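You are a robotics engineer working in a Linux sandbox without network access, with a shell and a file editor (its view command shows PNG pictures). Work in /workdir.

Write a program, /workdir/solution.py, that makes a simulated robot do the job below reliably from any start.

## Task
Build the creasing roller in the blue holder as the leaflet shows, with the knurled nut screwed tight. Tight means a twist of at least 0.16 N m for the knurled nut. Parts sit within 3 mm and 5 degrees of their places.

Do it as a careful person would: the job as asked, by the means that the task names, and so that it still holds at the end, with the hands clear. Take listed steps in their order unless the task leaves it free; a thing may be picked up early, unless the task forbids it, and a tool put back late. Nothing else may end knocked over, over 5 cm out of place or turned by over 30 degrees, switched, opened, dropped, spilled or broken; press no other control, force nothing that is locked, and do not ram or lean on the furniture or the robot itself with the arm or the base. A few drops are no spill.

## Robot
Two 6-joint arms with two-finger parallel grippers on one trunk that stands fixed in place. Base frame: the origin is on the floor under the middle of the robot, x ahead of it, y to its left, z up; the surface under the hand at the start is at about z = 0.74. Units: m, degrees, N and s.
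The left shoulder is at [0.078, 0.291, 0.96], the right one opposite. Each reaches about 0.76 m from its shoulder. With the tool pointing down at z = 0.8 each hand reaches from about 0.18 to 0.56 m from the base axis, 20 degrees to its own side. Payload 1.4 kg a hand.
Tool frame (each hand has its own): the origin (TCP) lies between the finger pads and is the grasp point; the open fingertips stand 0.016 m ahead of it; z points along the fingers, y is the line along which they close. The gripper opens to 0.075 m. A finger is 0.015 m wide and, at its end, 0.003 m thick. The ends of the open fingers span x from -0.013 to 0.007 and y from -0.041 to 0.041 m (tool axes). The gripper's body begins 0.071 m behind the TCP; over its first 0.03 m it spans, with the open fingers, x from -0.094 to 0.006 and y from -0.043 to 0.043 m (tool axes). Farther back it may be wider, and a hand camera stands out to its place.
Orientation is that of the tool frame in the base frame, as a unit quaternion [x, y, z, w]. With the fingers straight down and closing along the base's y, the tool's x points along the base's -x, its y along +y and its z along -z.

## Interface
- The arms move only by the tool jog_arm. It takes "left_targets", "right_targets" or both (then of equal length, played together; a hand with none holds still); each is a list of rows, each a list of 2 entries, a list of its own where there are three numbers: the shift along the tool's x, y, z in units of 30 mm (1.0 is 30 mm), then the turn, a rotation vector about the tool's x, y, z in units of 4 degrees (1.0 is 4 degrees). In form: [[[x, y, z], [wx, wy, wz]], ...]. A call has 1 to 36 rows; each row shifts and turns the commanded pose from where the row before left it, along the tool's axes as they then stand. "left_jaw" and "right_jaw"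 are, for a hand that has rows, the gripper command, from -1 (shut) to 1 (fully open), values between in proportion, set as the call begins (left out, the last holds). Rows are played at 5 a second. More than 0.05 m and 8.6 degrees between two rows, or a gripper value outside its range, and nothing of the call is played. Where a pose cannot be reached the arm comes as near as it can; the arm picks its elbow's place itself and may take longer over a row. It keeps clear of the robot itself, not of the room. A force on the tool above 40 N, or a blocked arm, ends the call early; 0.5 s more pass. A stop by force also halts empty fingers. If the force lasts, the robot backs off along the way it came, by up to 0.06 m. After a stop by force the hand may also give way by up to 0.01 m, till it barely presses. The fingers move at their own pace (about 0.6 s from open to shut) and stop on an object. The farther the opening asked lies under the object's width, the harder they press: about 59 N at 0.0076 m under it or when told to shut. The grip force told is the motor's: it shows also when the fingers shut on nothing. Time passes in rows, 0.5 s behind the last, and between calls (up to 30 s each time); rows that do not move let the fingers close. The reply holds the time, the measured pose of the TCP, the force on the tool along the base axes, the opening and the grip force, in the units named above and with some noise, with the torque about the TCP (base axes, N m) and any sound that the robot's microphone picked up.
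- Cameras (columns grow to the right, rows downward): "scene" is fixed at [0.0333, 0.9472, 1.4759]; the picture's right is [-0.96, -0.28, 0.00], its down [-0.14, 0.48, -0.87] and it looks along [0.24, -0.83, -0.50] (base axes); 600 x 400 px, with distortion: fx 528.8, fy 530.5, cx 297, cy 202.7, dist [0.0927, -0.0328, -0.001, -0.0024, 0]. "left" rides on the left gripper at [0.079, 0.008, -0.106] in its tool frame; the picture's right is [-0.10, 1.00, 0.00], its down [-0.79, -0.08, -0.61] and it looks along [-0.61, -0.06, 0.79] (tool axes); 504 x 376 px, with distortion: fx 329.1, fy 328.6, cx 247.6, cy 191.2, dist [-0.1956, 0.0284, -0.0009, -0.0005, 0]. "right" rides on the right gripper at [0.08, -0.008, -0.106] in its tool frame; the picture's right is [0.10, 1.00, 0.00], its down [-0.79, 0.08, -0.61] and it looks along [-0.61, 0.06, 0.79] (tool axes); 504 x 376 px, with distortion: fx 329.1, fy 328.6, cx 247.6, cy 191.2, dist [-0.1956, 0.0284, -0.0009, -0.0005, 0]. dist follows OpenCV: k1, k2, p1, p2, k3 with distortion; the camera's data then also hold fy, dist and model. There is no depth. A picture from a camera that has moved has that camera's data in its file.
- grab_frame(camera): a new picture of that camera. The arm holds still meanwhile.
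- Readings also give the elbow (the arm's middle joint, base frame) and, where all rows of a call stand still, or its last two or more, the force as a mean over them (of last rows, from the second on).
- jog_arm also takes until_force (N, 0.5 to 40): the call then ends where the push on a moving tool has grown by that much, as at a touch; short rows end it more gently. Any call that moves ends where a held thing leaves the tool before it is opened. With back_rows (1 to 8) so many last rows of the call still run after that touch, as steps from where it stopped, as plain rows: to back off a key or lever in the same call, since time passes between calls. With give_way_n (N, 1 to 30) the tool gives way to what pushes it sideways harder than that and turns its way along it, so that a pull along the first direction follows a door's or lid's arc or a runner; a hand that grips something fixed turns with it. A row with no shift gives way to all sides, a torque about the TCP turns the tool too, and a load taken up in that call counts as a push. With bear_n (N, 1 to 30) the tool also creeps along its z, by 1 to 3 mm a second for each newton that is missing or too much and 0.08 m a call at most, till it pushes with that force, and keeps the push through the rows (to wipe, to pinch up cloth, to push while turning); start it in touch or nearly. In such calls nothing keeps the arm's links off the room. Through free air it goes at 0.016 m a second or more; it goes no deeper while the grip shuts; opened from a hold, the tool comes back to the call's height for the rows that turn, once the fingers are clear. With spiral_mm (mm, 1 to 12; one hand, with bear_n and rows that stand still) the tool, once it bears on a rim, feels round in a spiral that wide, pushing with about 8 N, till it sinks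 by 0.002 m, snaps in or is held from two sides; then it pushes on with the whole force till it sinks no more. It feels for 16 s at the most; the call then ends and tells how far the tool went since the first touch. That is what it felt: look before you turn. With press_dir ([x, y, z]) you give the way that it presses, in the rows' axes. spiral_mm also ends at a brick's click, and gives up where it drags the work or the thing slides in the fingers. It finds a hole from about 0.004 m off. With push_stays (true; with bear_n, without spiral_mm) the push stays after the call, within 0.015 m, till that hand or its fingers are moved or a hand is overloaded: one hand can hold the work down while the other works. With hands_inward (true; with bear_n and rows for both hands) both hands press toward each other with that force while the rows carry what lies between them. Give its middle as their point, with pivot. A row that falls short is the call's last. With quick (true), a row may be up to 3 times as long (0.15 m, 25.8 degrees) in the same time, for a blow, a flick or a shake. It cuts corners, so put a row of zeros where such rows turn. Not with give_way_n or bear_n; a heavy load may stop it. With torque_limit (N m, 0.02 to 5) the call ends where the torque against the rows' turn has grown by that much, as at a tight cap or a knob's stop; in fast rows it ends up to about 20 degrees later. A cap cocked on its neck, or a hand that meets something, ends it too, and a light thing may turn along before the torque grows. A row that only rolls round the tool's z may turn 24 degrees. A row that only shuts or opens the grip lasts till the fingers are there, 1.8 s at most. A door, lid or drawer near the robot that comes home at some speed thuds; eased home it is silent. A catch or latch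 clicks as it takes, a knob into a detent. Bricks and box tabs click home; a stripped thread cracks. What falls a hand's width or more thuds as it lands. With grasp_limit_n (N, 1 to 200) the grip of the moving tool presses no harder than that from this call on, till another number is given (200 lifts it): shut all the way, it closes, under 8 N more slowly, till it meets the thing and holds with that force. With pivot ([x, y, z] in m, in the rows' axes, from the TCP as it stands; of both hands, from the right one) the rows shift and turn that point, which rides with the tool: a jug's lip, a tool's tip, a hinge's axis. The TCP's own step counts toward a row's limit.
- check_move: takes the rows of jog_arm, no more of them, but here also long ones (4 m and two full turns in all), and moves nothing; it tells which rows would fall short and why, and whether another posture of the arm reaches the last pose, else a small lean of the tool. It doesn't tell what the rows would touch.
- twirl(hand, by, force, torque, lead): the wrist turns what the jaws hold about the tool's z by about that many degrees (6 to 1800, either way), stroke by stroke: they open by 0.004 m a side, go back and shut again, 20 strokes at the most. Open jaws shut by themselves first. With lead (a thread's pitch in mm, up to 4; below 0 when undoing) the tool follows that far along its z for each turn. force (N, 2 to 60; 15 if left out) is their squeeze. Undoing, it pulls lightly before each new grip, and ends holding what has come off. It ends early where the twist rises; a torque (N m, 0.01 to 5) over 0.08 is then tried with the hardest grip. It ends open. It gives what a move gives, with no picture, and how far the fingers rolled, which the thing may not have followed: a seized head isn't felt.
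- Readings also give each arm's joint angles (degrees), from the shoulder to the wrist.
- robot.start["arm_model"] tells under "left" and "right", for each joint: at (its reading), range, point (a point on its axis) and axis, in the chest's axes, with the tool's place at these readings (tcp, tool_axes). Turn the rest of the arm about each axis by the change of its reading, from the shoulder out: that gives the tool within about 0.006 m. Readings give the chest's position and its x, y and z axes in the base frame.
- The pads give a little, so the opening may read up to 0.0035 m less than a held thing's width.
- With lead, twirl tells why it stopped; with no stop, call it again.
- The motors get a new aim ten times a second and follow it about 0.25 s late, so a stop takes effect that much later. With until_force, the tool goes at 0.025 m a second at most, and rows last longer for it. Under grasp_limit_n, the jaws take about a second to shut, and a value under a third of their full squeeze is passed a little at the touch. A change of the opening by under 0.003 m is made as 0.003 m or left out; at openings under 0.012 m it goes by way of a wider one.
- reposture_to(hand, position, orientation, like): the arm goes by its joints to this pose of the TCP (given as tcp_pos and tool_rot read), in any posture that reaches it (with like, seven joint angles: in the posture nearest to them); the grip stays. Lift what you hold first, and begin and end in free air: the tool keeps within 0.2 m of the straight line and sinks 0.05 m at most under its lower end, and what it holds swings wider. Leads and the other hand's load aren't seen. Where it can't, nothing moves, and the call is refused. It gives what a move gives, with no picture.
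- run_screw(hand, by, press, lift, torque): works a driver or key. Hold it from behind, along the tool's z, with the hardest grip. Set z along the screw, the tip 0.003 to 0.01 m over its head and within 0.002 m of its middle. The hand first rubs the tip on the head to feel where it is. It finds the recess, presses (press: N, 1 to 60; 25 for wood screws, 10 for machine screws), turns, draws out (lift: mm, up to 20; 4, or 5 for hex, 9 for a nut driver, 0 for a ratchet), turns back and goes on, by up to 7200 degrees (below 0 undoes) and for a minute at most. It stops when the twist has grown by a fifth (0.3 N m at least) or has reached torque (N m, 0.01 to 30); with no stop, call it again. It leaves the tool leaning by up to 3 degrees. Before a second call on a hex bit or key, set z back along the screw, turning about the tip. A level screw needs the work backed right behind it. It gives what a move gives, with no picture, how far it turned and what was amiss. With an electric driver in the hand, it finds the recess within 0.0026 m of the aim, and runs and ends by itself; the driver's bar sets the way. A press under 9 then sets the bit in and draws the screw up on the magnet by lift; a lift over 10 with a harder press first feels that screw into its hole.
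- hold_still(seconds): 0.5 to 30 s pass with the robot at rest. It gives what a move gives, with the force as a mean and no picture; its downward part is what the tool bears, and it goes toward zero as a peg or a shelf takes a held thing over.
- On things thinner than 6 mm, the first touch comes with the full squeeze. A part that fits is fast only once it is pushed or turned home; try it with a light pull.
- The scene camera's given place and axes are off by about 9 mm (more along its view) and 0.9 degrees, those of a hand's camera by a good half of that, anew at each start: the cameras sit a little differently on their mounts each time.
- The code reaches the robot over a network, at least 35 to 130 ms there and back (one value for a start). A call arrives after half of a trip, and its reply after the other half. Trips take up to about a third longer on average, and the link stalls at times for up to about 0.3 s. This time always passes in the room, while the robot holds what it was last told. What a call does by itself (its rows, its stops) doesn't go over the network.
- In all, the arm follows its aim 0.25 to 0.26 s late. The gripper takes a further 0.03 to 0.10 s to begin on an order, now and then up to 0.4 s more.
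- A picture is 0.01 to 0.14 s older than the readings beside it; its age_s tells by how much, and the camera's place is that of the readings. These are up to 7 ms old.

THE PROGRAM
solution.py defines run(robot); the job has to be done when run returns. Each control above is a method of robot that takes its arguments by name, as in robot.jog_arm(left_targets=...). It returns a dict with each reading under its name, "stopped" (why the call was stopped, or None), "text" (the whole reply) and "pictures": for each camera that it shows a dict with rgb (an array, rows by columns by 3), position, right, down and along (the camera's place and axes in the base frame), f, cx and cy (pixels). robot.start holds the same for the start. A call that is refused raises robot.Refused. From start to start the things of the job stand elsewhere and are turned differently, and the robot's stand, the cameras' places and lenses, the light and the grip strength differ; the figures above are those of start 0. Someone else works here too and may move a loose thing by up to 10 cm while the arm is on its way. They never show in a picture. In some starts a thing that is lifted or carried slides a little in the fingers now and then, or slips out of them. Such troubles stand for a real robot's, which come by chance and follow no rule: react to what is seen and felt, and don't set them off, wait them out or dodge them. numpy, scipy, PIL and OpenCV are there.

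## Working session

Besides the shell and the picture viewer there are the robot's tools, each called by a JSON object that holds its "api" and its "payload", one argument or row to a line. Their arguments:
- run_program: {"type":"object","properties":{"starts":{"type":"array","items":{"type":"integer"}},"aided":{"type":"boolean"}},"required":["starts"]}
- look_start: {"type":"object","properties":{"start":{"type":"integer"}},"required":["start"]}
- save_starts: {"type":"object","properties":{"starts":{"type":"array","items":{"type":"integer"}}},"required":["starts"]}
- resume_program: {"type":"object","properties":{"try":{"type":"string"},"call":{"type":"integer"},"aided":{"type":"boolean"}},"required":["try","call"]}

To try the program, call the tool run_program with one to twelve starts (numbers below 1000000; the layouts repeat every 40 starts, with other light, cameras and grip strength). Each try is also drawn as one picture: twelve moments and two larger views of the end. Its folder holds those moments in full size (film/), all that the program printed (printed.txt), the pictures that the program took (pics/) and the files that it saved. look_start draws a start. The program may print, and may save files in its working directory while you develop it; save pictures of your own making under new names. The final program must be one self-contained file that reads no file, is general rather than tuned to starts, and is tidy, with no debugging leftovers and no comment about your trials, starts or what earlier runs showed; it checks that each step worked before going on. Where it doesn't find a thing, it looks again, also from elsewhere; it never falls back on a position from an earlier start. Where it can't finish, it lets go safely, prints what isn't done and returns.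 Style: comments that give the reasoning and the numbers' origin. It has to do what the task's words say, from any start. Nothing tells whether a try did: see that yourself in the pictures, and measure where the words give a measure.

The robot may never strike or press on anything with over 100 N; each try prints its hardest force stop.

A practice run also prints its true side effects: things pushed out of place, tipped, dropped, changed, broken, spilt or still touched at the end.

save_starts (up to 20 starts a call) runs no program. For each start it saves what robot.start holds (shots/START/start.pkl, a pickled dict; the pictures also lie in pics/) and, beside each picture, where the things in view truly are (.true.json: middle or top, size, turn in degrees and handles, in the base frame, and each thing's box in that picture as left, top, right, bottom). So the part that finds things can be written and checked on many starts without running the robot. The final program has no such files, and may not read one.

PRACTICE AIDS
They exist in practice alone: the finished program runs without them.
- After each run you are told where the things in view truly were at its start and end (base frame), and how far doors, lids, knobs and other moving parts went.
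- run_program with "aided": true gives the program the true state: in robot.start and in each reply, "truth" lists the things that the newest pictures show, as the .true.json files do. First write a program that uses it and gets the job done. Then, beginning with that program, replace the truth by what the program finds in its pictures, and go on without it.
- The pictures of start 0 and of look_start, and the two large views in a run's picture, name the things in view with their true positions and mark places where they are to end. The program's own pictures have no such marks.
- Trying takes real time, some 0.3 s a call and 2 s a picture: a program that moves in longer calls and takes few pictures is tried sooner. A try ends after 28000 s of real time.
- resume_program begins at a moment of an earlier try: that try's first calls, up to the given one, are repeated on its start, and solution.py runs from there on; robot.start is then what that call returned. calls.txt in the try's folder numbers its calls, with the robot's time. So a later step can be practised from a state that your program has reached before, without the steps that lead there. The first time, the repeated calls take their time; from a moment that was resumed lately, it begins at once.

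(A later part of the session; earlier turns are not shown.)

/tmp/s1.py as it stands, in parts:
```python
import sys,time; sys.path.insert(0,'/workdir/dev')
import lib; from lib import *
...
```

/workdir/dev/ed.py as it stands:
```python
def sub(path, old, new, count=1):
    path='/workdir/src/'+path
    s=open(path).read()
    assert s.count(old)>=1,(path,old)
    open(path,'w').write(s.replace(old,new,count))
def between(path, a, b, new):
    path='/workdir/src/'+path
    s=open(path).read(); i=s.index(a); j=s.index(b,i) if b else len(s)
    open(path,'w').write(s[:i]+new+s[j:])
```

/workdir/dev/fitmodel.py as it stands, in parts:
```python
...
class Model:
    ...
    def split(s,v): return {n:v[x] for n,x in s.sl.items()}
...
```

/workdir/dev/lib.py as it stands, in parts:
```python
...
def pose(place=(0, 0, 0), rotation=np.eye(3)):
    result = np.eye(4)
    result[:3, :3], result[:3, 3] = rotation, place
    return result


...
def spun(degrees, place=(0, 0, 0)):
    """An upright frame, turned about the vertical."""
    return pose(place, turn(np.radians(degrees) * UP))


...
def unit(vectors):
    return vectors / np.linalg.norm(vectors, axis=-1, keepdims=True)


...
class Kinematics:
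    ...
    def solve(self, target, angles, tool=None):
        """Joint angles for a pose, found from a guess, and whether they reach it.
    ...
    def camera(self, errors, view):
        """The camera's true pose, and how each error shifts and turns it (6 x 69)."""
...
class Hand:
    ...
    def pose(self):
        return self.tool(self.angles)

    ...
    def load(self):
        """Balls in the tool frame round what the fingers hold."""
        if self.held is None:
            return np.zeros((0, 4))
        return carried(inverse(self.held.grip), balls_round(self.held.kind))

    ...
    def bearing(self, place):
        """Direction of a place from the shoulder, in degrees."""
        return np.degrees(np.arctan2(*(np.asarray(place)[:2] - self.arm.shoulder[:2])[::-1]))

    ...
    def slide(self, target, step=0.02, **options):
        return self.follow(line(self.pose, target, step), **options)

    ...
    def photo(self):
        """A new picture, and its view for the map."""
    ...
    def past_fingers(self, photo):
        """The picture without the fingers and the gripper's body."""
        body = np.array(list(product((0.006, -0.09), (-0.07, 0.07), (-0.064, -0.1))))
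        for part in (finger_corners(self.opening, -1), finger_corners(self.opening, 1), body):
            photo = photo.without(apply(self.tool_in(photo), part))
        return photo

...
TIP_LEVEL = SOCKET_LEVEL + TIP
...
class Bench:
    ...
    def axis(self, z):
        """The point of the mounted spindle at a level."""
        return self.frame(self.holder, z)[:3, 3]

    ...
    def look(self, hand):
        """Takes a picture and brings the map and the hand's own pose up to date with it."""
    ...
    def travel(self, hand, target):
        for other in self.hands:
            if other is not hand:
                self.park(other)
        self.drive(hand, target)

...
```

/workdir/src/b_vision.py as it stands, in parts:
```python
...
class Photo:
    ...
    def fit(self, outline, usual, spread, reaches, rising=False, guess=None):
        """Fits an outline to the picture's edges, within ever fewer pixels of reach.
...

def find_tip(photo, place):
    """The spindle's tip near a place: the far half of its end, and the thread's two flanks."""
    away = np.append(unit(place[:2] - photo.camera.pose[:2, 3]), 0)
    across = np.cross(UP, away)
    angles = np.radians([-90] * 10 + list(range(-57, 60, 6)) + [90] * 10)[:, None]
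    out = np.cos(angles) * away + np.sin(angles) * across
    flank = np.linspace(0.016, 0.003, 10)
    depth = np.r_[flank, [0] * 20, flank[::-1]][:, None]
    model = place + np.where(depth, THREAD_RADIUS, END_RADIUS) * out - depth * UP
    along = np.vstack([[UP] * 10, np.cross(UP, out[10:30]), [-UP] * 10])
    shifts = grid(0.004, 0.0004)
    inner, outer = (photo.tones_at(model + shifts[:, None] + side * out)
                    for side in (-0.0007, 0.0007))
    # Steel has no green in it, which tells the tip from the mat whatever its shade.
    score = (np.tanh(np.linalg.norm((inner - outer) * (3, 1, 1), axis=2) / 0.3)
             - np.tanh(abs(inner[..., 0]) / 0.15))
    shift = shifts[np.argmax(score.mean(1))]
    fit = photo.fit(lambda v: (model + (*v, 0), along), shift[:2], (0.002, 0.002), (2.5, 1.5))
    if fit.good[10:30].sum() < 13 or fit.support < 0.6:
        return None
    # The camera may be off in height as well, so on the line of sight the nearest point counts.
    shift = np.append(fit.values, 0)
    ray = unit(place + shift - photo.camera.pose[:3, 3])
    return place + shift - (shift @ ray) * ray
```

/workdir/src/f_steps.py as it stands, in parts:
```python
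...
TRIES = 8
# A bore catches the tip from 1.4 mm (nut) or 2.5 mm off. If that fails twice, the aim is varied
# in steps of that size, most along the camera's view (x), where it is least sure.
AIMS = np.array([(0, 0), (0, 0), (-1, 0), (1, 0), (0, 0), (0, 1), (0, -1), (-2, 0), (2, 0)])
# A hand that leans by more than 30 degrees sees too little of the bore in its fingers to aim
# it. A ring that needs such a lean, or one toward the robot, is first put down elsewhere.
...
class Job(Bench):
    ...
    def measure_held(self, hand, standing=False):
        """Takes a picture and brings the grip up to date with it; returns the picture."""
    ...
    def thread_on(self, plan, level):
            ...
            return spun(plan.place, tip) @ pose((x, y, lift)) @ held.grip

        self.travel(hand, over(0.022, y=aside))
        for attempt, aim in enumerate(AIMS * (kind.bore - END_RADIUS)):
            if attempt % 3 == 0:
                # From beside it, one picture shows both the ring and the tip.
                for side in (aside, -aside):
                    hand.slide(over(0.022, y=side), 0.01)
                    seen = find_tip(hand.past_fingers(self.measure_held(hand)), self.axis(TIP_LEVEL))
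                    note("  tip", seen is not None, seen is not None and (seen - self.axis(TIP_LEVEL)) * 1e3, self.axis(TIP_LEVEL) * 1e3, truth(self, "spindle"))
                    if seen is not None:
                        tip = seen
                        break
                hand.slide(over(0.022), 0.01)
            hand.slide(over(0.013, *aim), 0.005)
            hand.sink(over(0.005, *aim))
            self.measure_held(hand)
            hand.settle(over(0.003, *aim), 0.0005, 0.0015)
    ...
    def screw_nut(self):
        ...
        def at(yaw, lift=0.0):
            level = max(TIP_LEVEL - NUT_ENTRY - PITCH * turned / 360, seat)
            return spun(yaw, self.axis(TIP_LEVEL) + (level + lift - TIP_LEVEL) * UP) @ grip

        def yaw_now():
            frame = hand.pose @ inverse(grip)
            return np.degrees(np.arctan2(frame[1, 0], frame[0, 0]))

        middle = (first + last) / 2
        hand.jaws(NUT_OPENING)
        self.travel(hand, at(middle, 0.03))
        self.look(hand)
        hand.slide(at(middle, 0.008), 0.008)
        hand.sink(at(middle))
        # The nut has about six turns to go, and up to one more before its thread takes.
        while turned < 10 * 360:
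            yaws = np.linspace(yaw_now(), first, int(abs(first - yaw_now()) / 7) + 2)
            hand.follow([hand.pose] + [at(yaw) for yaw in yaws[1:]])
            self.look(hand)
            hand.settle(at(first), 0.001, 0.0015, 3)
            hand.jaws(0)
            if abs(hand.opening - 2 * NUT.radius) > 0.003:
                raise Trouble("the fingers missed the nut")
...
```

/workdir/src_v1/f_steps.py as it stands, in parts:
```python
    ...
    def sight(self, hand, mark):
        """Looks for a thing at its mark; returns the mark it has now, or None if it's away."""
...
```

```bash
cd /tmp; cat > /tmp/t14.py <<'E'
import re,glob,pickle,numpy as np,sys
from scipy.spatial.transform import Rotation as Ro
np.set_printoptions(precision=2,suppress=True,linewidth=170)
D=[]
for d in sorted(glob.glob('/workdir/runs/034*')):
    L=pickle.load(open(d+'/log.pkl','rb')); tip=None; last=None
    for l in open(d+'/notes.txt'):
        m=re.match(r'\d+ ([a-z ]+) (left|right) \S+ (-?\d+)',l)
        if m: kind,hand,tilt=m.group(1),m.group(2),int(m.group(3)); tip=None
        m=re.match(r'(\d+)\s+tip True \[([^\]]*)\] \[([^\]]*)\]',l)
        if m:
            sh=np.array(m.group(2).split(),float); ax=np.array(m.group(3).split(),float); tip=1
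            eye=np.array(L[int(m.group(1))][2]['pictures'][hand]['position'])*1e3
        m=re.match(r'(\d+)\s+held \[([^\]]*)\] \S+ at \[([^\]]*)\] (.*)',l)
        if m:
            est=np.array(m.group(3).split(),float); T=[np.array(t[0])*1e3 for t in eval(m.group(4))]
            if not T: continue
            tr=max(T,key=lambda t:t[2]); last=(est-tr)[:2]
            if tip is not None:
                sp=[t for t in L[int(m.group(1))][2]['truth'] if t['name']=='steel spindle']
                if not sp: continue
                sp=np.array(sp[0]['centre'])*1e3
                R=Ro.from_quat(L[int(m.group(1))-1][2][hand+'_tool_rot']).as_matrix(); y=R[:2,1]/np.linalg.norm(R[:2,1]); x=np.array([y[1],-y[0]])
                s=np.array([78,291 if hand=='left' else -291]); b=ax[:2]-s; b/=np.linalg.norm(b)
                D.append((kind,-(last-(ax-sp)[:2]),sh,(ax-eye)/np.linalg.norm(ax-eye),np.array([-b[1],b[0],0]),x,y)); tip=None
for sm,s0,s1 in ((0.01,1,0),(0.3,0.4,1.3),(0.3,0.3,1.3),(0.3,0.2,1.3),(0.5,0.3,1.3),(0.3,0.3,2),(0.4,0.3,1.0),(0.6,0.3,1.0),(9,0.01,0)):
    E=[]
    for kind,e0,sh,r,sw,x,y in D:
        P=(np.eye(3)-np.outer(r,r))/sm**2; U=np.linalg.inv(s0**2*np.eye(3)+s1**2*np.outer(sw,sw))
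        e=e0+np.linalg.solve(P+U,P@sh)[:2]; E.append((e@x,e@y,kind in('knurled nut','steel collar')))
    E=np.array(E); n=E[:,2]>0
    print(sm,s0,s1,E[:,:2].mean(0),E[:,:2].std(0),'top',E[n,:2].mean(0),E[n,:2].std(0),np.percentile(np.hypot(*E[:,:2].T),[50,90,100]))
E
python /tmp/t14.py
```

```text
0.01 1 0 [ 0.27 -0.12] [0.62 0.57] top [0.36 0.05] [0.61 0.74] [0.58 1.42 2.89]
0.3 0.4 1.3 [ 0.22 -0.11] [0.55 0.57] top [0.3  0.06] [0.55 0.76] [0.56 1.34 2.23]
0.3 0.3 1.3 [ 0.18 -0.11] [0.53 0.57] top [0.26 0.06] [0.51 0.76] [0.57 1.32 2.09]
0.3 0.2 1.3 [ 0.13 -0.11] [0.5  0.57] top [0.2  0.06] [0.47 0.77] [0.57 1.29 1.93]
0.5 0.3 1.3 [ 0.12 -0.08] [0.49 0.56] top [0.18 0.1 ] [0.46 0.77] [0.55 1.28 2.1 ]
0.3 0.3 2 [ 0.18 -0.13] [0.53 0.58] top [0.26 0.05] [0.52 0.76] [0.58 1.36 2.03]
0.4 0.3 1.0 [ 0.14 -0.08] [0.5  0.56] top [0.21 0.1 ] [0.48 0.77] [0.55 1.27 2.18]
0.6 0.3 1.0 [ 0.1  -0.03] [0.49 0.55] top [0.16 0.17] [0.45 0.8 ] [0.51 1.21 2.41]
9 0.01 0 [0.05 0.29] [0.48 0.83] top [0.1  0.55] [0.43 1.21] [0.53 1.04 4.48]
```

```bash
cd /workdir; cat > /tmp/e4.py <<'E'
import sys; sys.path.insert(0,'/workdir/dev')
from ed import *
sub('b_vision.py','def find_tip(photo, place):','def find_tip(photo, place, swing):')
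between('b_vision.py','    # The camera may be off in height as well',None,'''    # The picture is good to 0.4 mm, but says nothing along its line of sight. The place is good
    # to 0.3 mm, but only to 1.3 mm in the direction in which the arm swings.
    ray = unit(place + (*fit.values, 0) - photo.camera.pose[:3, 3])
    seen = (np.eye(3) - np.outer(ray, ray)) / 0.4 ** 2
    known = np.linalg.inv(0.3 ** 2 * np.eye(3) + 1.3 ** 2 * np.outer(swing, swing))
    return place + np.linalg.solve(seen + known, seen @ (*fit.values, 0))
''')
sub('f_steps.py','''                    seen = find_tip(hand.past_fingers(self.measure_held(hand)), self.axis(TIP_LEVEL))
''','''                    photo = hand.past_fingers(self.measure_held(hand))
                    seen = find_tip(photo, self.axis(TIP_LEVEL), spun(hand.bearing(tip))[:3, 1])
''')
between('f_steps.py','# A bore catches','# A hand that leans','''# A bore catches the tip from 1.4 mm (nut) or 2.5 mm off. If that fails twice, the aim is varied
# in steps of that size, along the camera's view (x) and across it.
AIMS = np.array([(0, 0), (0, 0), (-1, 0), (0, 0), (0, 1), (0, -1), (1, 0), (-1, 1), (-1, -1)])
''')
sub('f_steps.py','''        self.travel(hand, at(middle, 0.03))
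        self.look(hand)
        hand.slide(at(middle, 0.008), 0.008)
''','''        self.travel(hand, at(middle, 0.03))
        self.look(hand)
        hand.slide(at(middle, 0.03), 0.01)
        hand.slide(at(middle, 0.008), 0.008)
''')
E
python /tmp/e4.py && bash dev/build.sh; cd /tmp; timeout 500 python /tmp/s1.py 034_start241 032_start214 032_start217 031_start205 031_start209 033_start236 2>&1 | cut -c1-200
```

```text
034_start241 [(1, 'spindle b'), (4, 'long spac'), (5, 'feed whee')] 10 mean [1.13 1.24] spread [0.3  0.56] raw 0.26 0.60 [ 0.9  -1.94 -6.36] [ 0.65 -1.22  1.5 ] 25s
032_start214 [(4, 'long spac'), (5, 'spindle b'), (6, 'short spa')] 9 mean [-1.16 -0.77] spread [0.32 0.22] raw 0.19 0.32 [-0.13 -0.71 -0.54] [ 0.42 -1.39 -2.48] 21s
032_start217 [(4, 'long spac'), (4, 'spindle b'), (5, 'feed whee')] 9 mean [-0.2   1.13] spread [0.11 0.29] raw 0.18 0.25 [-1.9  -0.73  2.66] [ 0.19 -2.49  1.98] 20s
031_start205 [(3, 'short spa'), (5, 'feed whee'), (5, 'knurled n')] 9 mean [ 0.33 -0.06] spread [0.3  0.16] raw 0.24 0.34 [ 1.47 -0.92  2.04] [ 0.02 -0.75  2.42] 22s
031_start209 [(2, 'steel col'), (5, 'knurled n'), (5, 'short spa')] 9 mean [-0.5   5.35] spread [0.95 0.56] raw 0.23 0.34 [ 0.41  2.02 -4.66] [-0.24 -1.72  0.  ] 24s
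Traceback (most recent call last):
  File "/tmp/s1.py", line 21, in <module>
    t0=time.time(); J,r=survey(run); T=r.start['truth'];
                                       ~~~~~~~^^^^^^^^^
KeyError: 'truth'
```

{"api": "save_starts", "payload": {
  "starts": [1020,1021,1022,1023,1024,1025,1026,1027,1028,1029,1030,1031,1032,1033,1034,1035,1036,1037,1038,1039]
}}

```text
shots/1020: start.pkl, pics/000_scene.true.json, pics/000_right.true.json, pics/000_left.true.json
shots/1021: start.pkl, pics/000_scene.true.json, pics/000_right.true.json, pics/000_left.true.json
shots/1022: start.pkl, pics/000_scene.true.json, pics/000_right.true.json, pics/000_left.true.json
shots/1023: start.pkl, pics/000_scene.true.json, pics/000_right.true.json, pics/000_left.true.json
shots/1024: start.pkl, pics/000_scene.true.json, pics/000_right.true.json, pics/000_left.true.json
shots/1025: start.pkl, pics/000_scene.true.json, pics/000_right.true.json, pics/000_left.true.json
shots/1026: start.pkl, pics/000_scene.true.json, pics/000_right.true.json, pics/000_left.true.json
shots/1027: start.pkl, pics/000_scene.true.json, pics/000_right.true.json, pics/000_left.true.json
shots/1028: start.pkl, pics/000_scene.true.json, pics/000_right.true.json, pics/000_left.true.json
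shots/1029: start.pkl, pics/000_scene.true.json, pics/000_right.true.json, pics/000_left.true.json
shots/1030: start.pkl, pics/000_scene.true.json, pics/000_right.true.json, pics/000_left.true.json
shots/1031: start.pkl, pics/000_scene.true.json, pics/000_right.true.json, pics/000_left.true.json
shots/1032: start.pkl, pics/000_scene.true.json, pics/000_right.true.json, pics/000_left.true.json
shots/1033: start.pkl, pics/000_scene.true.json, pics/000_right.true.json, pics/000_left.true.json
shots/1034: start.pkl, pics/000_scene.true.json, pics/000_right.true.json, pics/000_left.true.json
shots/1035: start.pkl, pics/000_scene.true.json, pics/000_right.true.json, pics/000_left.true.json
shots/1036: start.pkl, pics/000_scene.true.json, pics/000_right.true.json, pics/000_left.true.json
shots/1037: start.pkl, pics/000_scene.true.json, pics/000_right.true.json, pics/000_left.true.json
shots/1038: start.pkl, pics/000_scene.true.json, pics/000_right.true.json, pics/000_left.true.json
shots/1039: start.pkl, pics/000_scene.true.json, pics/000_right.true.json, pics/000_left.true.json
```

{"api": "save_starts", "payload": {
  "starts": [1040,1041,1042,1043,1044,1045,1046,1047,1048,1049,1050,1051,1052,1053,1054,1055,1056,1057,1058,1059]
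}}

```text
shots/1040: start.pkl, pics/000_scene.true.json, pics/000_right.true.json, pics/000_left.true.json
shots/1041: start.pkl, pics/000_scene.true.json, pics/000_right.true.json, pics/000_left.true.json
shots/1042: start.pkl, pics/000_scene.true.json, pics/000_right.true.json, pics/000_left.true.json
shots/1043: start.pkl, pics/000_scene.true.json, pics/000_right.true.json, pics/000_left.true.json
shots/1044: start.pkl, pics/000_scene.true.json, pics/000_right.true.json, pics/000_left.true.json
shots/1045: start.pkl, pics/000_scene.true.json, pics/000_right.true.json, pics/000_left.true.json
shots/1046: start.pkl, pics/000_scene.true.json, pics/000_right.true.json, pics/000_left.true.json
shots/1047: start.pkl, pics/000_scene.true.json, pics/000_right.true.json, pics/000_left.true.json
shots/1048: start.pkl, pics/000_scene.true.json, pics/000_right.true.json, pics/000_left.true.json
shots/1049: start.pkl, pics/000_scene.true.json, pics/000_right.true.json, pics/000_left.true.json
shots/1050: start.pkl, pics/000_scene.true.json, pics/000_right.true.json, pics/000_left.true.json
shots/1051: start.pkl, pics/000_scene.true.json, pics/000_right.true.json, pics/000_left.true.json
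shots/1052: start.pkl, pics/000_scene.true.json, pics/000_right.true.json, pics/000_left.true.json
shots/1053: start.pkl, pics/000_scene.true.json, pics/000_right.true.json, pics/000_left.true.json
shots/1054: start.pkl, pics/000_scene.true.json, pics/000_right.true.json, pics/000_left.true.json
shots/1055: start.pkl, pics/000_scene.true.json, pics/000_right.true.json, pics/000_left.true.json
shots/1056: start.pkl, pics/000_scene.true.json, pics/000_right.true.json, pics/000_left.true.json
shots/1057: start.pkl, pics/000_scene.true.json, pics/000_right.true.json, pics/000_left.true.json
shots/1058: start.pkl, pics/000_scene.true.json, pics/000_right.true.json, pics/000_left.true.json
shots/1059: start.pkl, pics/000_scene.true.json, pics/000_right.true.json, pics/000_left.true.json
```

{"api": "save_starts", "payload": {
  "starts": [1060,1061,1062,1063,1064,1065,1066,1067,1068,1069,1070,1071,1072,1073,1074,1075,1076,1077,1078,1079]
}}

```text
shots/1060: start.pkl, pics/000_scene.true.json, pics/000_right.true.json, pics/000_left.true.json
shots/1061: start.pkl, pics/000_scene.true.json, pics/000_right.true.json, pics/000_left.true.json
shots/1062: start.pkl, pics/000_scene.true.json, pics/000_right.true.json, pics/000_left.true.json
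shots/1063: start.pkl, pics/000_scene.true.json, pics/000_right.true.json, pics/000_left.true.json
shots/1064: start.pkl, pics/000_scene.true.json, pics/000_right.true.json, pics/000_left.true.json
shots/1065: start.pkl, pics/000_scene.true.json, pics/000_right.true.json, pics/000_left.true.json
shots/1066: start.pkl, pics/000_scene.true.json, pics/000_right.true.json, pics/000_left.true.json
shots/1067: start.pkl, pics/000_scene.true.json, pics/000_right.true.json, pics/000_left.true.json
shots/1068: start.pkl, pics/000_scene.true.json, pics/000_right.true.json, pics/000_left.true.json
shots/1069: start.pkl, pics/000_scene.true.json, pics/000_right.true.json, pics/000_left.true.json
shots/1070: start.pkl, pics/000_scene.true.json, pics/000_right.true.json, pics/000_left.true.json
shots/1071: start.pkl, pics/000_scene.true.json, pics/000_right.true.json, pics/000_left.true.json
shots/1072: start.pkl, pics/000_scene.true.json, pics/000_right.true.json, pics/000_left.true.json
shots/1073: start.pkl, pics/000_scene.true.json, pics/000_right.true.json, pics/000_left.true.json
shots/1074: start.pkl, pics/000_scene.true.json, pics/000_right.true.json, pics/000_left.true.json
shots/1075: start.pkl, pics/000_scene.true.json, pics/000_right.true.json, pics/000_left.true.json
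shots/1076: start.pkl, pics/000_scene.true.json, pics/000_right.true.json, pics/000_left.true.json
shots/1077: start.pkl, pics/000_scene.true.json, pics/000_right.true.json, pics/000_left.true.json
shots/1078: start.pkl, pics/000_scene.true.json, pics/000_right.true.json, pics/000_left.true.json
shots/1079: start.pkl, pics/000_scene.true.json, pics/000_right.true.json, pics/000_left.true.json
```

{"api": "save_starts", "payload": {
  "starts": [1080,1081,1082,1083,1084,1085,1086,1087,1088,1089,1090,1091,1092,1093,1094,1095,1096,1097,1098,1099]
}}

```text
shots/1080: start.pkl, pics/000_scene.true.json, pics/000_right.true.json, pics/000_left.true.json
shots/1081: start.pkl, pics/000_scene.true.json, pics/000_right.true.json, pics/000_left.true.json
shots/1082: start.pkl, pics/000_scene.true.json, pics/000_right.true.json, pics/000_left.true.json
shots/1083: start.pkl, pics/000_scene.true.json, pics/000_right.true.json, pics/000_left.true.json
shots/1084: start.pkl, pics/000_scene.true.json, pics/000_right.true.json, pics/000_left.true.json
shots/1085: start.pkl, pics/000_scene.true.json, pics/000_right.true.json, pics/000_left.true.json
shots/1086: start.pkl, pics/000_scene.true.json, pics/000_right.true.json, pics/000_left.true.json
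shots/1087: start.pkl, pics/000_scene.true.json, pics/000_right.true.json, pics/000_left.true.json
shots/1088: start.pkl, pics/000_scene.true.json, pics/000_right.true.json, pics/000_left.true.json
shots/1089: start.pkl, pics/000_scene.true.json, pics/000_right.true.json, pics/000_left.true.json
shots/1090: start.pkl, pics/000_scene.true.json, pics/000_right.true.json, pics/000_left.true.json
shots/1091: start.pkl, pics/000_scene.true.json, pics/000_right.true.json, pics/000_left.true.json
shots/1092: start.pkl, pics/000_scene.true.json, pics/000_right.true.json, pics/000_left.true.json
shots/1093: start.pkl, pics/000_scene.true.json, pics/000_right.true.json, pics/000_left.true.json
shots/1094: start.pkl, pics/000_scene.true.json, pics/000_right.true.json, pics/000_left.true.json
shots/1095: start.pkl, pics/000_scene.true.json, pics/000_right.true.json, pics/000_left.true.json
shots/1096: start.pkl, pics/000_scene.true.json, pics/000_right.true.json, pics/000_left.true.json
shots/1097: start.pkl, pics/000_scene.true.json, pics/000_right.true.json, pics/000_left.true.json
shots/1098: start.pkl, pics/000_scene.true.json, pics/000_right.true.json, pics/000_left.true.json
shots/1099: start.pkl, pics/000_scene.true.json, pics/000_right.true.json, pics/000_left.true.json
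```

{"api": "save_starts", "payload": {
  "starts": [1100,1101,1102,1103,1104,1105,1106,1107,1108,1109,1110,1111,1112,1113,1114,1115,1116,1117,1118,1119]
}}

```text
shots/1100: start.pkl, pics/000_scene.true.json, pics/000_right.true.json, pics/000_left.true.json
shots/1101: start.pkl, pics/000_scene.true.json, pics/000_right.true.json, pics/000_left.true.json
shots/1102: start.pkl, pics/000_scene.true.json, pics/000_right.true.json, pics/000_left.true.json
shots/1103: start.pkl, pics/000_scene.true.json, pics/000_right.true.json, pics/000_left.true.json
shots/1104: start.pkl, pics/000_scene.true.json, pics/000_right.true.json, pics/000_left.true.json
shots/1105: start.pkl, pics/000_scene.true.json, pics/000_right.true.json, pics/000_left.true.json
shots/1106: start.pkl, pics/000_scene.true.json, pics/000_right.true.json, pics/000_left.true.json
shots/1107: start.pkl, pics/000_scene.true.json, pics/000_right.true.json, pics/000_left.true.json
shots/1108: start.pkl, pics/000_scene.true.json, pics/000_right.true.json, pics/000_left.true.json
shots/1109: start.pkl, pics/000_scene.true.json, pics/000_right.true.json, pics/000_left.true.json
shots/1110: start.pkl, pics/000_scene.true.json, pics/000_right.true.json, pics/000_left.true.json
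shots/1111: start.pkl, pics/000_scene.true.json, pics/000_right.true.json, pics/000_left.true.json
shots/1112: start.pkl, pics/000_scene.true.json, pics/000_right.true.json, pics/000_left.true.json
shots/1113: start.pkl, pics/000_scene.true.json, pics/000_right.true.json, pics/000_left.true.json
shots/1114: start.pkl, pics/000_scene.true.json, pics/000_right.true.json, pics/000_left.true.json
shots/1115: start.pkl, pics/000_scene.true.json, pics/000_right.true.json, pics/000_left.true.json
shots/1116: start.pkl, pics/000_scene.true.json, pics/000_right.true.json, pics/000_left.true.json
shots/1117: start.pkl, pics/000_scene.true.json, pics/000_right.true.json, pics/000_left.true.json
shots/1118: start.pkl, pics/000_scene.true.json, pics/000_right.true.json, pics/000_left.true.json
shots/1119: start.pkl, pics/000_scene.true.json, pics/000_right.true.json, pics/000_left.true.json
```

```bash
cd /tmp; python /tmp/t12.py | head -40
```

```text
416
[[ 0.17 -0.16  4.47 -0.04 -0.23  3.7   2.    0.33]
 [ 0.18 -0.03  4.55 -0.01 -0.15  3.84  2.    0.41]
 [ 0.19 -0.    4.67 -0.01 -0.11  3.91  2.    0.47]
 [ 0.21  0.06  4.82  0.01 -0.04  4.11  2.    0.53]
 [ 0.22  0.11  4.92  0.02  0.01  4.27  3.    0.56]
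 [ 0.23  0.16  5.    0.03  0.06  4.43  4.    0.59]
 [ 0.24  0.22  5.1   0.04  0.12  4.64  5.    0.63]
 [ 0.25  0.26  5.22  0.05  0.19  5.18  5.    0.66]
 [ 0.26  0.5   5.36  0.08  0.39  5.39  6.    0.67]]
0
[[   0.17    0.03    4.83   -0.04   -0.12    4.41    3.      0.62 1094.5 ]
 [   0.18    0.07    5.11    0.     -0.02    4.21    4.      0.54 1097.5 ]
 [   0.18   -0.16    5.18   -0.02   -0.23    4.56    4.      0.57 1096.  ]
 [   0.25    0.03    4.77    0.04   -0.09    4.27    3.      0.53 1028.  ]
 [   0.25    0.29    4.97    0.04    0.2     4.5     2.      0.54 1072.  ]
 [   0.26    0.5     4.73    0.06    0.39    4.27    3.      0.5   241.5 ]]
1
[[   0.18   -0.16    5.18   -0.02   -0.23    4.56    4.      0.57 1096.  ]
 [   0.21   -0.06    5.03    0.01   -0.13    4.46    2.      0.53 1070.5 ]
 [   0.23   -0.04    4.99    0.03   -0.15    4.27    5.      0.56    7.  ]
 [   0.24    0.27    4.84    0.04    0.22    4.07    2.      0.53   33.  ]
 [   0.25    0.29    4.97    0.04    0.2     4.5     2.      0.54 1072.  ]
 [   0.26    0.5     4.73    0.06    0.39    4.27    3.      0.5   241.5 ]]
2
[[   0.23    0.13    4.47    0.02    0.01    3.95    3.      0.51 1110.5 ]
 [   0.22    0.16    4.5     0.04    0.11    3.94    3.      0.51 1041.5 ]
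 [   0.21    0.1     4.52    0.02    0.02    3.91    2.      0.5  1091.5 ]
 [   0.22    0.06    5.25    0.02   -0.04    4.33    4.      0.57  242.  ]
 [   0.2     0.19    5.25    0.      0.08    4.55    3.      0.61 1097.  ]
 [   0.21    0.15    5.36    0.01    0.04    4.53    3.      0.57 1040.5 ]]
6
[[   0.24    0.11    4.96    0.03   -0.02    4.23    2.      0.57    2.  ]
 [   0.23    0.12    4.75    0.02    0.03    3.91    2.      0.57 1006.  ]
 [   0.21    0.14    4.89    0.      0.02    4.48    2.      0.51 1005.  ]
 [   0.24    0.12    4.91    0.03    0.05    3.95    5.      0.55 1081.  ]
 [   0.2     0.06    5.11    0.01    0.01    4.29    5.      0.48 1103.  ]
 [   0.22    0.14    4.92    0.03   -0.01    4.07    6.      0.57  202.  ]]
[[ 1.    0.07 -0.17  0.85  0.   -0.02]
 [ 0.07  1.   -0.03 -0.    0.91  0.06]
```

```bash
cd /tmp; cat > /tmp/t15.py <<'E'
import sys,pickle,glob,os; sys.path.insert(0,'/workdir/dev')
from lib import *
np.set_printoptions(precision=2,suppress=True,linewidth=170)
S=pickle.load(open('/tmp/starts.pkl','rb')); R=[]
for k,P in S.items():
    for n in('left','right'):
        g=P[n]['rgb'][...,1].astype(np.float32)
        def grad(s):
            b=cv2.GaussianBlur(g,(0,0),s); return np.hypot(*np.gradient(b))
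        a,b=grad(0.5),grad(2.0); m=b>np.percentile(b,97)
        sharp=np.percentile(a[m],90)/np.percentile(b[m],90)
        sat=(P[n]['rgb'].min(2)>=250).mean()
        R.append((sharp,sat,np.percentile(g,5),np.percentile(g,50),k+0.5*(n=='right')))
R=np.array(R); print(np.percentile(R[:,:4],[0,1,5,50,95,99,100],axis=0).T)
for c in (0,1,2): print(c,R[np.argsort(R[:,c])][[0,1,2,3,-4,-3,-2,-1]][:,[c,4]].tolist())
T=[]
for k,n in ((1096,'left'),(1040,'right'),(1110,'right'),(1094,'right'),(1097,'left'),(int(R[np.argmin(R[:,0]),4]),'right' if R[np.argmin(R[:,0]),4]%1 else 'left')):
    T.append(S[k][n]['rgb'][...,::-1])
cv2.imwrite('/workdir/v/a.png',cv2.resize(np.vstack([np.hstack(T[:3]),np.hstack(T[3:])]),None,fx=0.8,fy=0.8))
E
python /tmp/t15.py | cut -c1-330
```

```text
[[  1.69   1.73   1.79   2.12   2.45   2.53   2.66]
 [  0.     0.     0.     0.     0.04   0.06   0.09]
 [ 33.    35.15  39.    51.    68.    73.    87.  ]
 [ 80.    88.15  98.   124.   149.   164.   199.  ]]
0 [[1.6885319948196411, 1103.0], [1.7132185697555542, 35.0], [1.7201695442199707, 237.5], [1.7246938943862915, 10.0], [2.5393950939178467, 1078.0], [2.5960135459899902, 1105.0], [2.6157267093658447, 1045.0], [2.657015800476074, 1033.0]]
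1 [[0.0, 2.0], [0.0, 2.5], [0.0, 1006.0], [0.0, 1005.0], [0.06366092536305303, 1018.5], [0.06759751773049645, 1008.5], [0.08604567713610267, 30.5], [0.08939125295508274, 1040.5]]
2 [[33.0, 1082.0], [34.0, 237.0], [34.0, 213.5], [34.0, 243.0], [76.0, 30.5], [77.0, 208.0], [78.0, 1040.5], [87.0, 6.0]]
```

View /workdir/v/a.png

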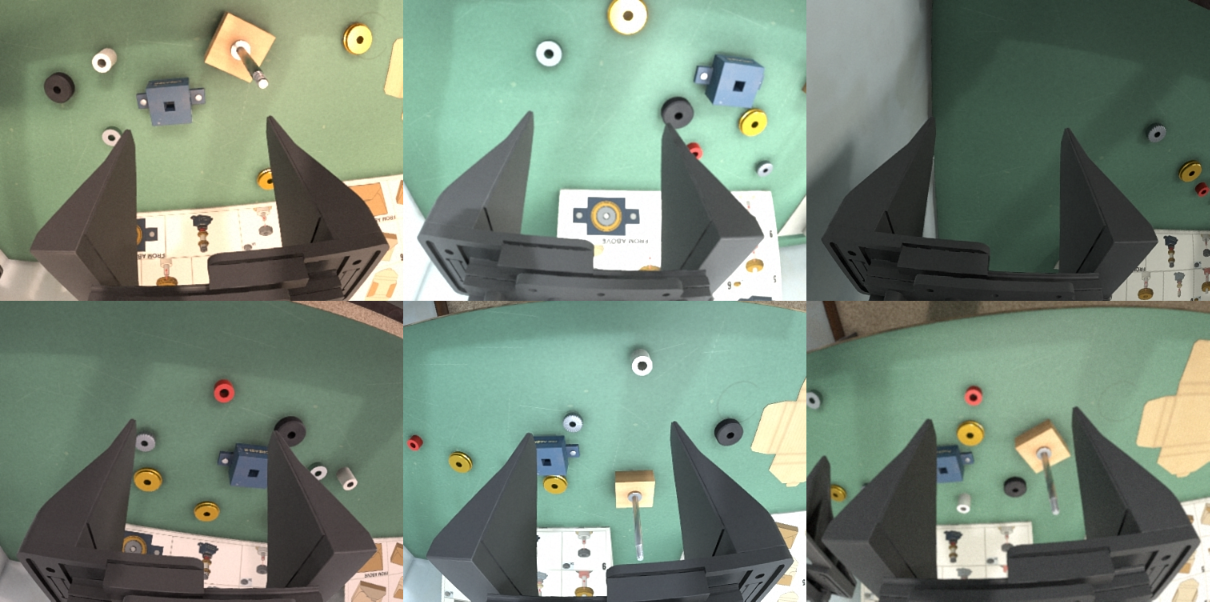

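{"api": "run_program", "payload": {
  "starts": [1096,1040,1110,1094,1097,1103,1041,1091,1018,1008,241,242],
  "aided": true
}}

```text
start 1096: the program ran to its end; ended at 808 s after 459 calls; force stops 0; side effects: none; picture: runs/041_start1096/film.png
truly, at the start (base frame, m): steel spindle middle [0.314, 0.202, 0.824], turned -118.0 degrees; feed wheel middle [0.348, -0.07, 0.749], turned -37.0 degrees; short spacer middle [0.343, -0.231, 0.748], turned -124.0 degrees; creasing wheel middle [0.305, 0.385, 0.747], turned 146.0 degrees; long spacer middle [0.314, 0.016, 0.756], turned -129.0 degrees; creasing wheel middle [0.562, 0.264, 0.747], turned 44.0 degrees; steel collar middle [0.444, -0.007, 0.746], turned 33.0 degrees; knurled nut middle [0.564, -0.036, 0.747], turned 148.0 degrees; spindle block middle [0.314, 0.202, 0.755], turned -118.0 degrees; gusset envelope right flap middle [0.349, 0.481, 0.741], turned to -0.0 degrees (shut 90.0, open 0.0)
truly, at the end (base frame, m): steel spindle middle [0.387, 0.1, 0.828], turned -93.0 degrees; feed wheel middle [0.387, 0.1, 0.789], turned -20.0 degrees; creasing wheel middle [0.387, 0.1, 0.867], turned 76.0 degrees; long spacer middle [0.387, 0.1, 0.844], turned -116.0 degrees; creasing wheel middle [0.387, 0.1, 0.821], turned 13.0 degrees; steel collar middle [0.387, 0.1, 0.88], turned 22.0 degrees; knurled nut middle [0.387, 0.1, 0.894], turned 168.0 degrees; gusset envelope right flap middle [0.349, 0.481, 0.741], turned to -0.0 degrees (shut 90.0, open 0.0); gusset envelope right gusset middle [0.349, 0.51, 0.741], turned to -0.0 degrees (shut 90.0, open 0.0); spindle block middle [0.313, 0.202, 0.755], turned -118.0 degrees; gusset envelope middle [0.349, 0.6, 0.741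], turned -90.0 degrees; gusset envelope top gusset middle [0.419, 0.6, 0.741], turned to 0.0 degrees (shut 90.0, open 0.0); gusset envelope top flap middle [0.455, 0.6, 0.741], turned to 0.0 degrees (shut 90.0, open 0.0); gusset envelope tab middle [0.492, 0.6, 0.741], turned to 0.0 degrees (shut 90.0, open 0.0)
truly, parts that move: gusset envelope right flap turns from 90 (shut) to 0 (open) degrees: -0 at the start, -0 to -0 on the way, -0 at the end; gusset envelope right gusset turns from 90 (shut) to 0 (open) degrees: -0 at the start, -0 to -0 on the way, -0 at the end; gusset envelope top gusset turns from 90 (shut) to 0 (open) degrees: 0 at the start, 0 to 0 on the way, 0 at the end; gusset envelope top flap turns from 90 (shut) to 0 (open) degrees: 0 at the start, 0 to 0 on the way, 0 at the end; gusset envelope left gusset turns from 90 (shut) to 0 (open) degrees: -0 at the start, -0 to -0 on the way, -0 at the end; gusset envelope left flap turns from 90 (shut) to 0 (open) degrees: -0 at the start, -0 to -0 on the way, -0 at the end; gusset envelope bottom flap turns from 90 (shut) to 0 (open) degrees: 0 at the start, 0 to 0 on the way, 0 at the end; gusset envelope bottom gusset turns from 90 (shut) to 0 (open) degrees: 0 at the start, 0 to 0 on the way, 0 at the end
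The creasing roller is built and its nut is tight.

start 1040: the program ran to its end; ended at 760 s after 443 calls; force stops 0; side effects: none; picture: runs/041_start1040/film.png
truly, at the start (base frame, m): steel spindle middle [0.365, 0.178, 0.824], turned -103.0 degrees; feed wheel middle [0.446, -0.068, 0.749], turned -84.0 degrees; short spacer middle [0.515, -0.024, 0.748], turned -60.0 degrees; creasing wheel middle [0.454, 0.062, 0.747], turned 110.0 degrees; long spacer middle [0.244, 0.026, 0.756], turned -7.0 degrees; creasing wheel middle [0.317, -0.152, 0.747], turned 25.0 degrees; steel collar middle [0.368, -0.247, 0.746], turned -170.0 degrees; knurled nut middle [0.547, 0.125, 0.747], turned -5.0 degrees; spindle block middle [0.365, 0.178, 0.755], turned -103.0 degrees; gusset envelope right flap middle [0.349, 0.381, 0.741], turned to -0.0 degrees (shut 90.0, open 0.0); gusset envelope right gusset middle [0.349, 0.41, 0.741], turned to -0.0 degrees (shut 90.0, open 0.0); leaflet middle [0.709, -0.034, 0.873], turned -90.0 degrees; gusset envelope bottom gusset middle [0.281, 0.5, 0.741], turned to 0.0 degrees (shut 90.0, open 0.0); gusset envelope middle [0.349, 0.5, 0.741], turned -90.0 degrees; gusset envelope bottom flap middle [0.233, 0.5, 0.741], turned to 0.0 degrees (shut 90.0, open 0.0); gusset envelope top gusset middle [0.419, 0.5, 0.741], turned to 0.0 degrees (shut 90.0, open 0.0)
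truly, at the end (base frame, m): steel spindle middle [0.387, 0.0, 0.828], turned -93.0 degrees; feed wheel middle [0.387, 0.0, 0.789], turned -46.0 degrees; short spacer middle [0.387, 0.0, 0.806], turned -52.0 degrees; creasing wheel middle [0.387, 0.0, 0.821], turned 80.0 degrees; long spacer middle [0.387, 0.0, 0.844], turned -44.0 degrees; creasing wheel middle [0.387, 0.0, 0.867], turned 34.0 degrees; steel collar middle [0.387, 0.0, 0.88], turned -141.0 degrees; knurled nut middle [0.387, 0.0, 0.894], turned -32.0 degrees; gusset envelope right flap middle [0.349, 0.381, 0.741], turned to -0.0 degrees (shut 90.0, open 0.0); gusset envelope right gusset middle [0.349, 0.41, 0.741], turned to -0.0 degrees (shut 90.0, open 0.0); gusset envelope middle [0.349, 0.5, 0.741], turned -90.0 degrees; gusset envelope top gusset middle [0.419, 0.5, 0.741], turned to 0.0 degrees (shut 90.0, open 0.0); spindle block middle [0.362, 0.179, 0.755], turned -103.0 degrees; gusset envelope top flap middle [0.455, 0.5, 0.741], turned to 0.0 degrees (shut 90.0, open 0.0); gusset envelope tab middle [0.492, 0.5, 0.741], turned to 0.0 degrees (shut 90.0, open 0.0)
truly, parts that move: gusset envelope right flap turns from 90 (shut) to 0 (open) degrees: -0 at the start, -0 to -0 on the way, -0 at the end; gusset envelope right gusset turns from 90 (shut) to 0 (open) degrees: -0 at the start, -0 to -0 on the way, -0 at the end; gusset envelope bottom gusset turns from 90 (shut) to 0 (open) degrees: 0 at the start, 0 to 0 on the way, 0 at the end; gusset envelope bottom flap turns from 90 (shut) to 0 (open) degrees: 0 at the start, 0 to 0 on the way, 0 at the end; gusset envelope top gusset turns from 90 (shut) to 0 (open) degrees: 0 at the start, 0 to 0 on the way, 0 at the end; gusset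 envelope top flap turns from 90 (shut) to 0 (open) degrees: 0 at the start, 0 to 0 on the way, 0 at the end; gusset envelope tab turns from 90 (shut) to 0 (open) degrees: 0 at the start, 0 to 0 on the way, 0 at the end; gusset envelope left gusset turns from 90 (shut) to 0 (open) degrees: -0 at the start, -0 to -0 on the way, -0 at the end
The creasing roller is built and its nut is tight.

start 1110: the program ran to its end; ended at 911 s after 510 calls; force stops 0; side effects: none; picture: runs/041_start1110/film.png
truly, at the start (base frame, m): steel spindle middle [0.364, 0.273, 0.824], turned -79.0 degrees; feed wheel middle [0.258, 0.125, 0.749], turned 86.0 degrees; short spacer middle [0.509, 0.05, 0.748], turned 177.0 degrees; creasing wheel middle [0.281, -0.037, 0.747], turned -36.0 degrees; long spacer middle [0.286, 0.193, 0.756], turned 1.0 degrees; creasing wheel middle [0.466, -0.013, 0.747], turned -106.0 degrees; steel collar middle [0.533, 0.127, 0.746], turned 159.0 degrees; knurled nut middle [0.397, -0.133, 0.747], turned 164.0 degrees; spindle block middle [0.364, 0.273, 0.755], turned -79.0 degrees; gusset envelope right flap middle [0.399, 0.481, 0.741], turned to -0.0 degrees (shut 90.0, open 0.0); gusset envelope right gusset middle [0.399, 0.51, 0.741], turned to -0.0 degrees (shut 90.0, open 0.0); gusset envelope bottom gusset middle [0.331, 0.6, 0.741], turned to 0.0 degrees (shut 90.0, open 0.0); gusset envelope middle [0.399, 0.6, 0.741], turned -90.0 degrees; gusset envelope bottom flap middle [0.283, 0.6, 0.741], turned to 0.0 degrees (shut 90.0, open 0.0); gusset envelope top gusset middle [0.469, 0.6, 0.741], turned to 0.0 degrees (shut 90.0, open 0.0); gusset envelope top flap middle [0.504, 0.6, 0.741], turned to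 0.0 degrees (shut 90.0, open 0.0)
truly, at the end (base frame, m): steel spindle middle [0.437, 0.1, 0.828], turned -90.0 degrees; feed wheel middle [0.437, 0.1, 0.789], turned 130.0 degrees; short spacer middle [0.437, 0.101, 0.806], turned 148.0 degrees; creasing wheel middle [0.437, 0.1, 0.867], turned -9.0 degrees; long spacer middle [0.437, 0.1, 0.844], turned 12.0 degrees; creasing wheel middle [0.438, 0.1, 0.821], turned -97.0 degrees; steel collar middle [0.437, 0.1, 0.88], turned 166.0 degrees; knurled nut middle [0.432, -0.168, 0.747], turned -90.0 degrees; spindle block middle [0.362, 0.272, 0.755], turned -79.0 degrees; gusset envelope right flap middle [0.399, 0.481, 0.741], turned to -0.0 degrees (shut 90.0, open 0.0); gusset envelope right gusset middle [0.399, 0.51, 0.741], turned to -0.0 degrees (shut 90.0, open 0.0); gusset envelope bottom flap middle [0.283, 0.6, 0.741], turned to 0.0 degrees (shut 90.0, open 0.0); gusset envelope bottom gusset middle [0.331, 0.6, 0.741], turned to 0.0 degrees (shut 90.0, open 0.0); gusset envelope middle [0.399, 0.6, 0.741], turned -90.0 degrees; gusset envelope top gusset middle [0.469, 0.6, 0.741], turned to 0.0 degrees (shut 90.0, open 0.0); gusset envelope top flap middle [0.504, 0.6, 0.741], turned to 0.0 degrees (shut 90.0, open 0.0)
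truly, parts that move: gusset envelope right flap turns from 90 (shut) to 0 (open) degrees: -0 at the start, -0 to -0 on the way, -0 at the end; gusset envelope right gusset turns from 90 (shut) to 0 (open) degrees: -0 at the start, -0 to -0 on the way, -0 at the end; gusset envelope bottom gusset turns from 90 (shut) to 0 (open) degrees: 0 at the start, 0 to 0 on the way, 0 at the end; gusset envelope bottom flap turns from 90 (shut) to 0 (open) degrees: 0 at the start, 0 to 0 on the way, 0 at the end; gusset envelope top gusset turns from 90 (shut) to 0 (open) degrees: 0 at the start, 0 to 0 on the way, 0 at the end; gusset envelope top flap turns from 90 (shut) to 0 (open) degrees: 0 at the start, 0 to 0 on the way, 0 at the end
Trying again: the knurled nut slipped out of the fingers.
Could not put the knurled nut on: the knurled nut could not be gripped.
Not done: put the knurled nut on; screw the nut tight; take the hands away.

start 1094: the program ran to its end; ended at 789 s after 471 calls; force stops 0; side effects: none; picture: runs/041_start1094/film.png
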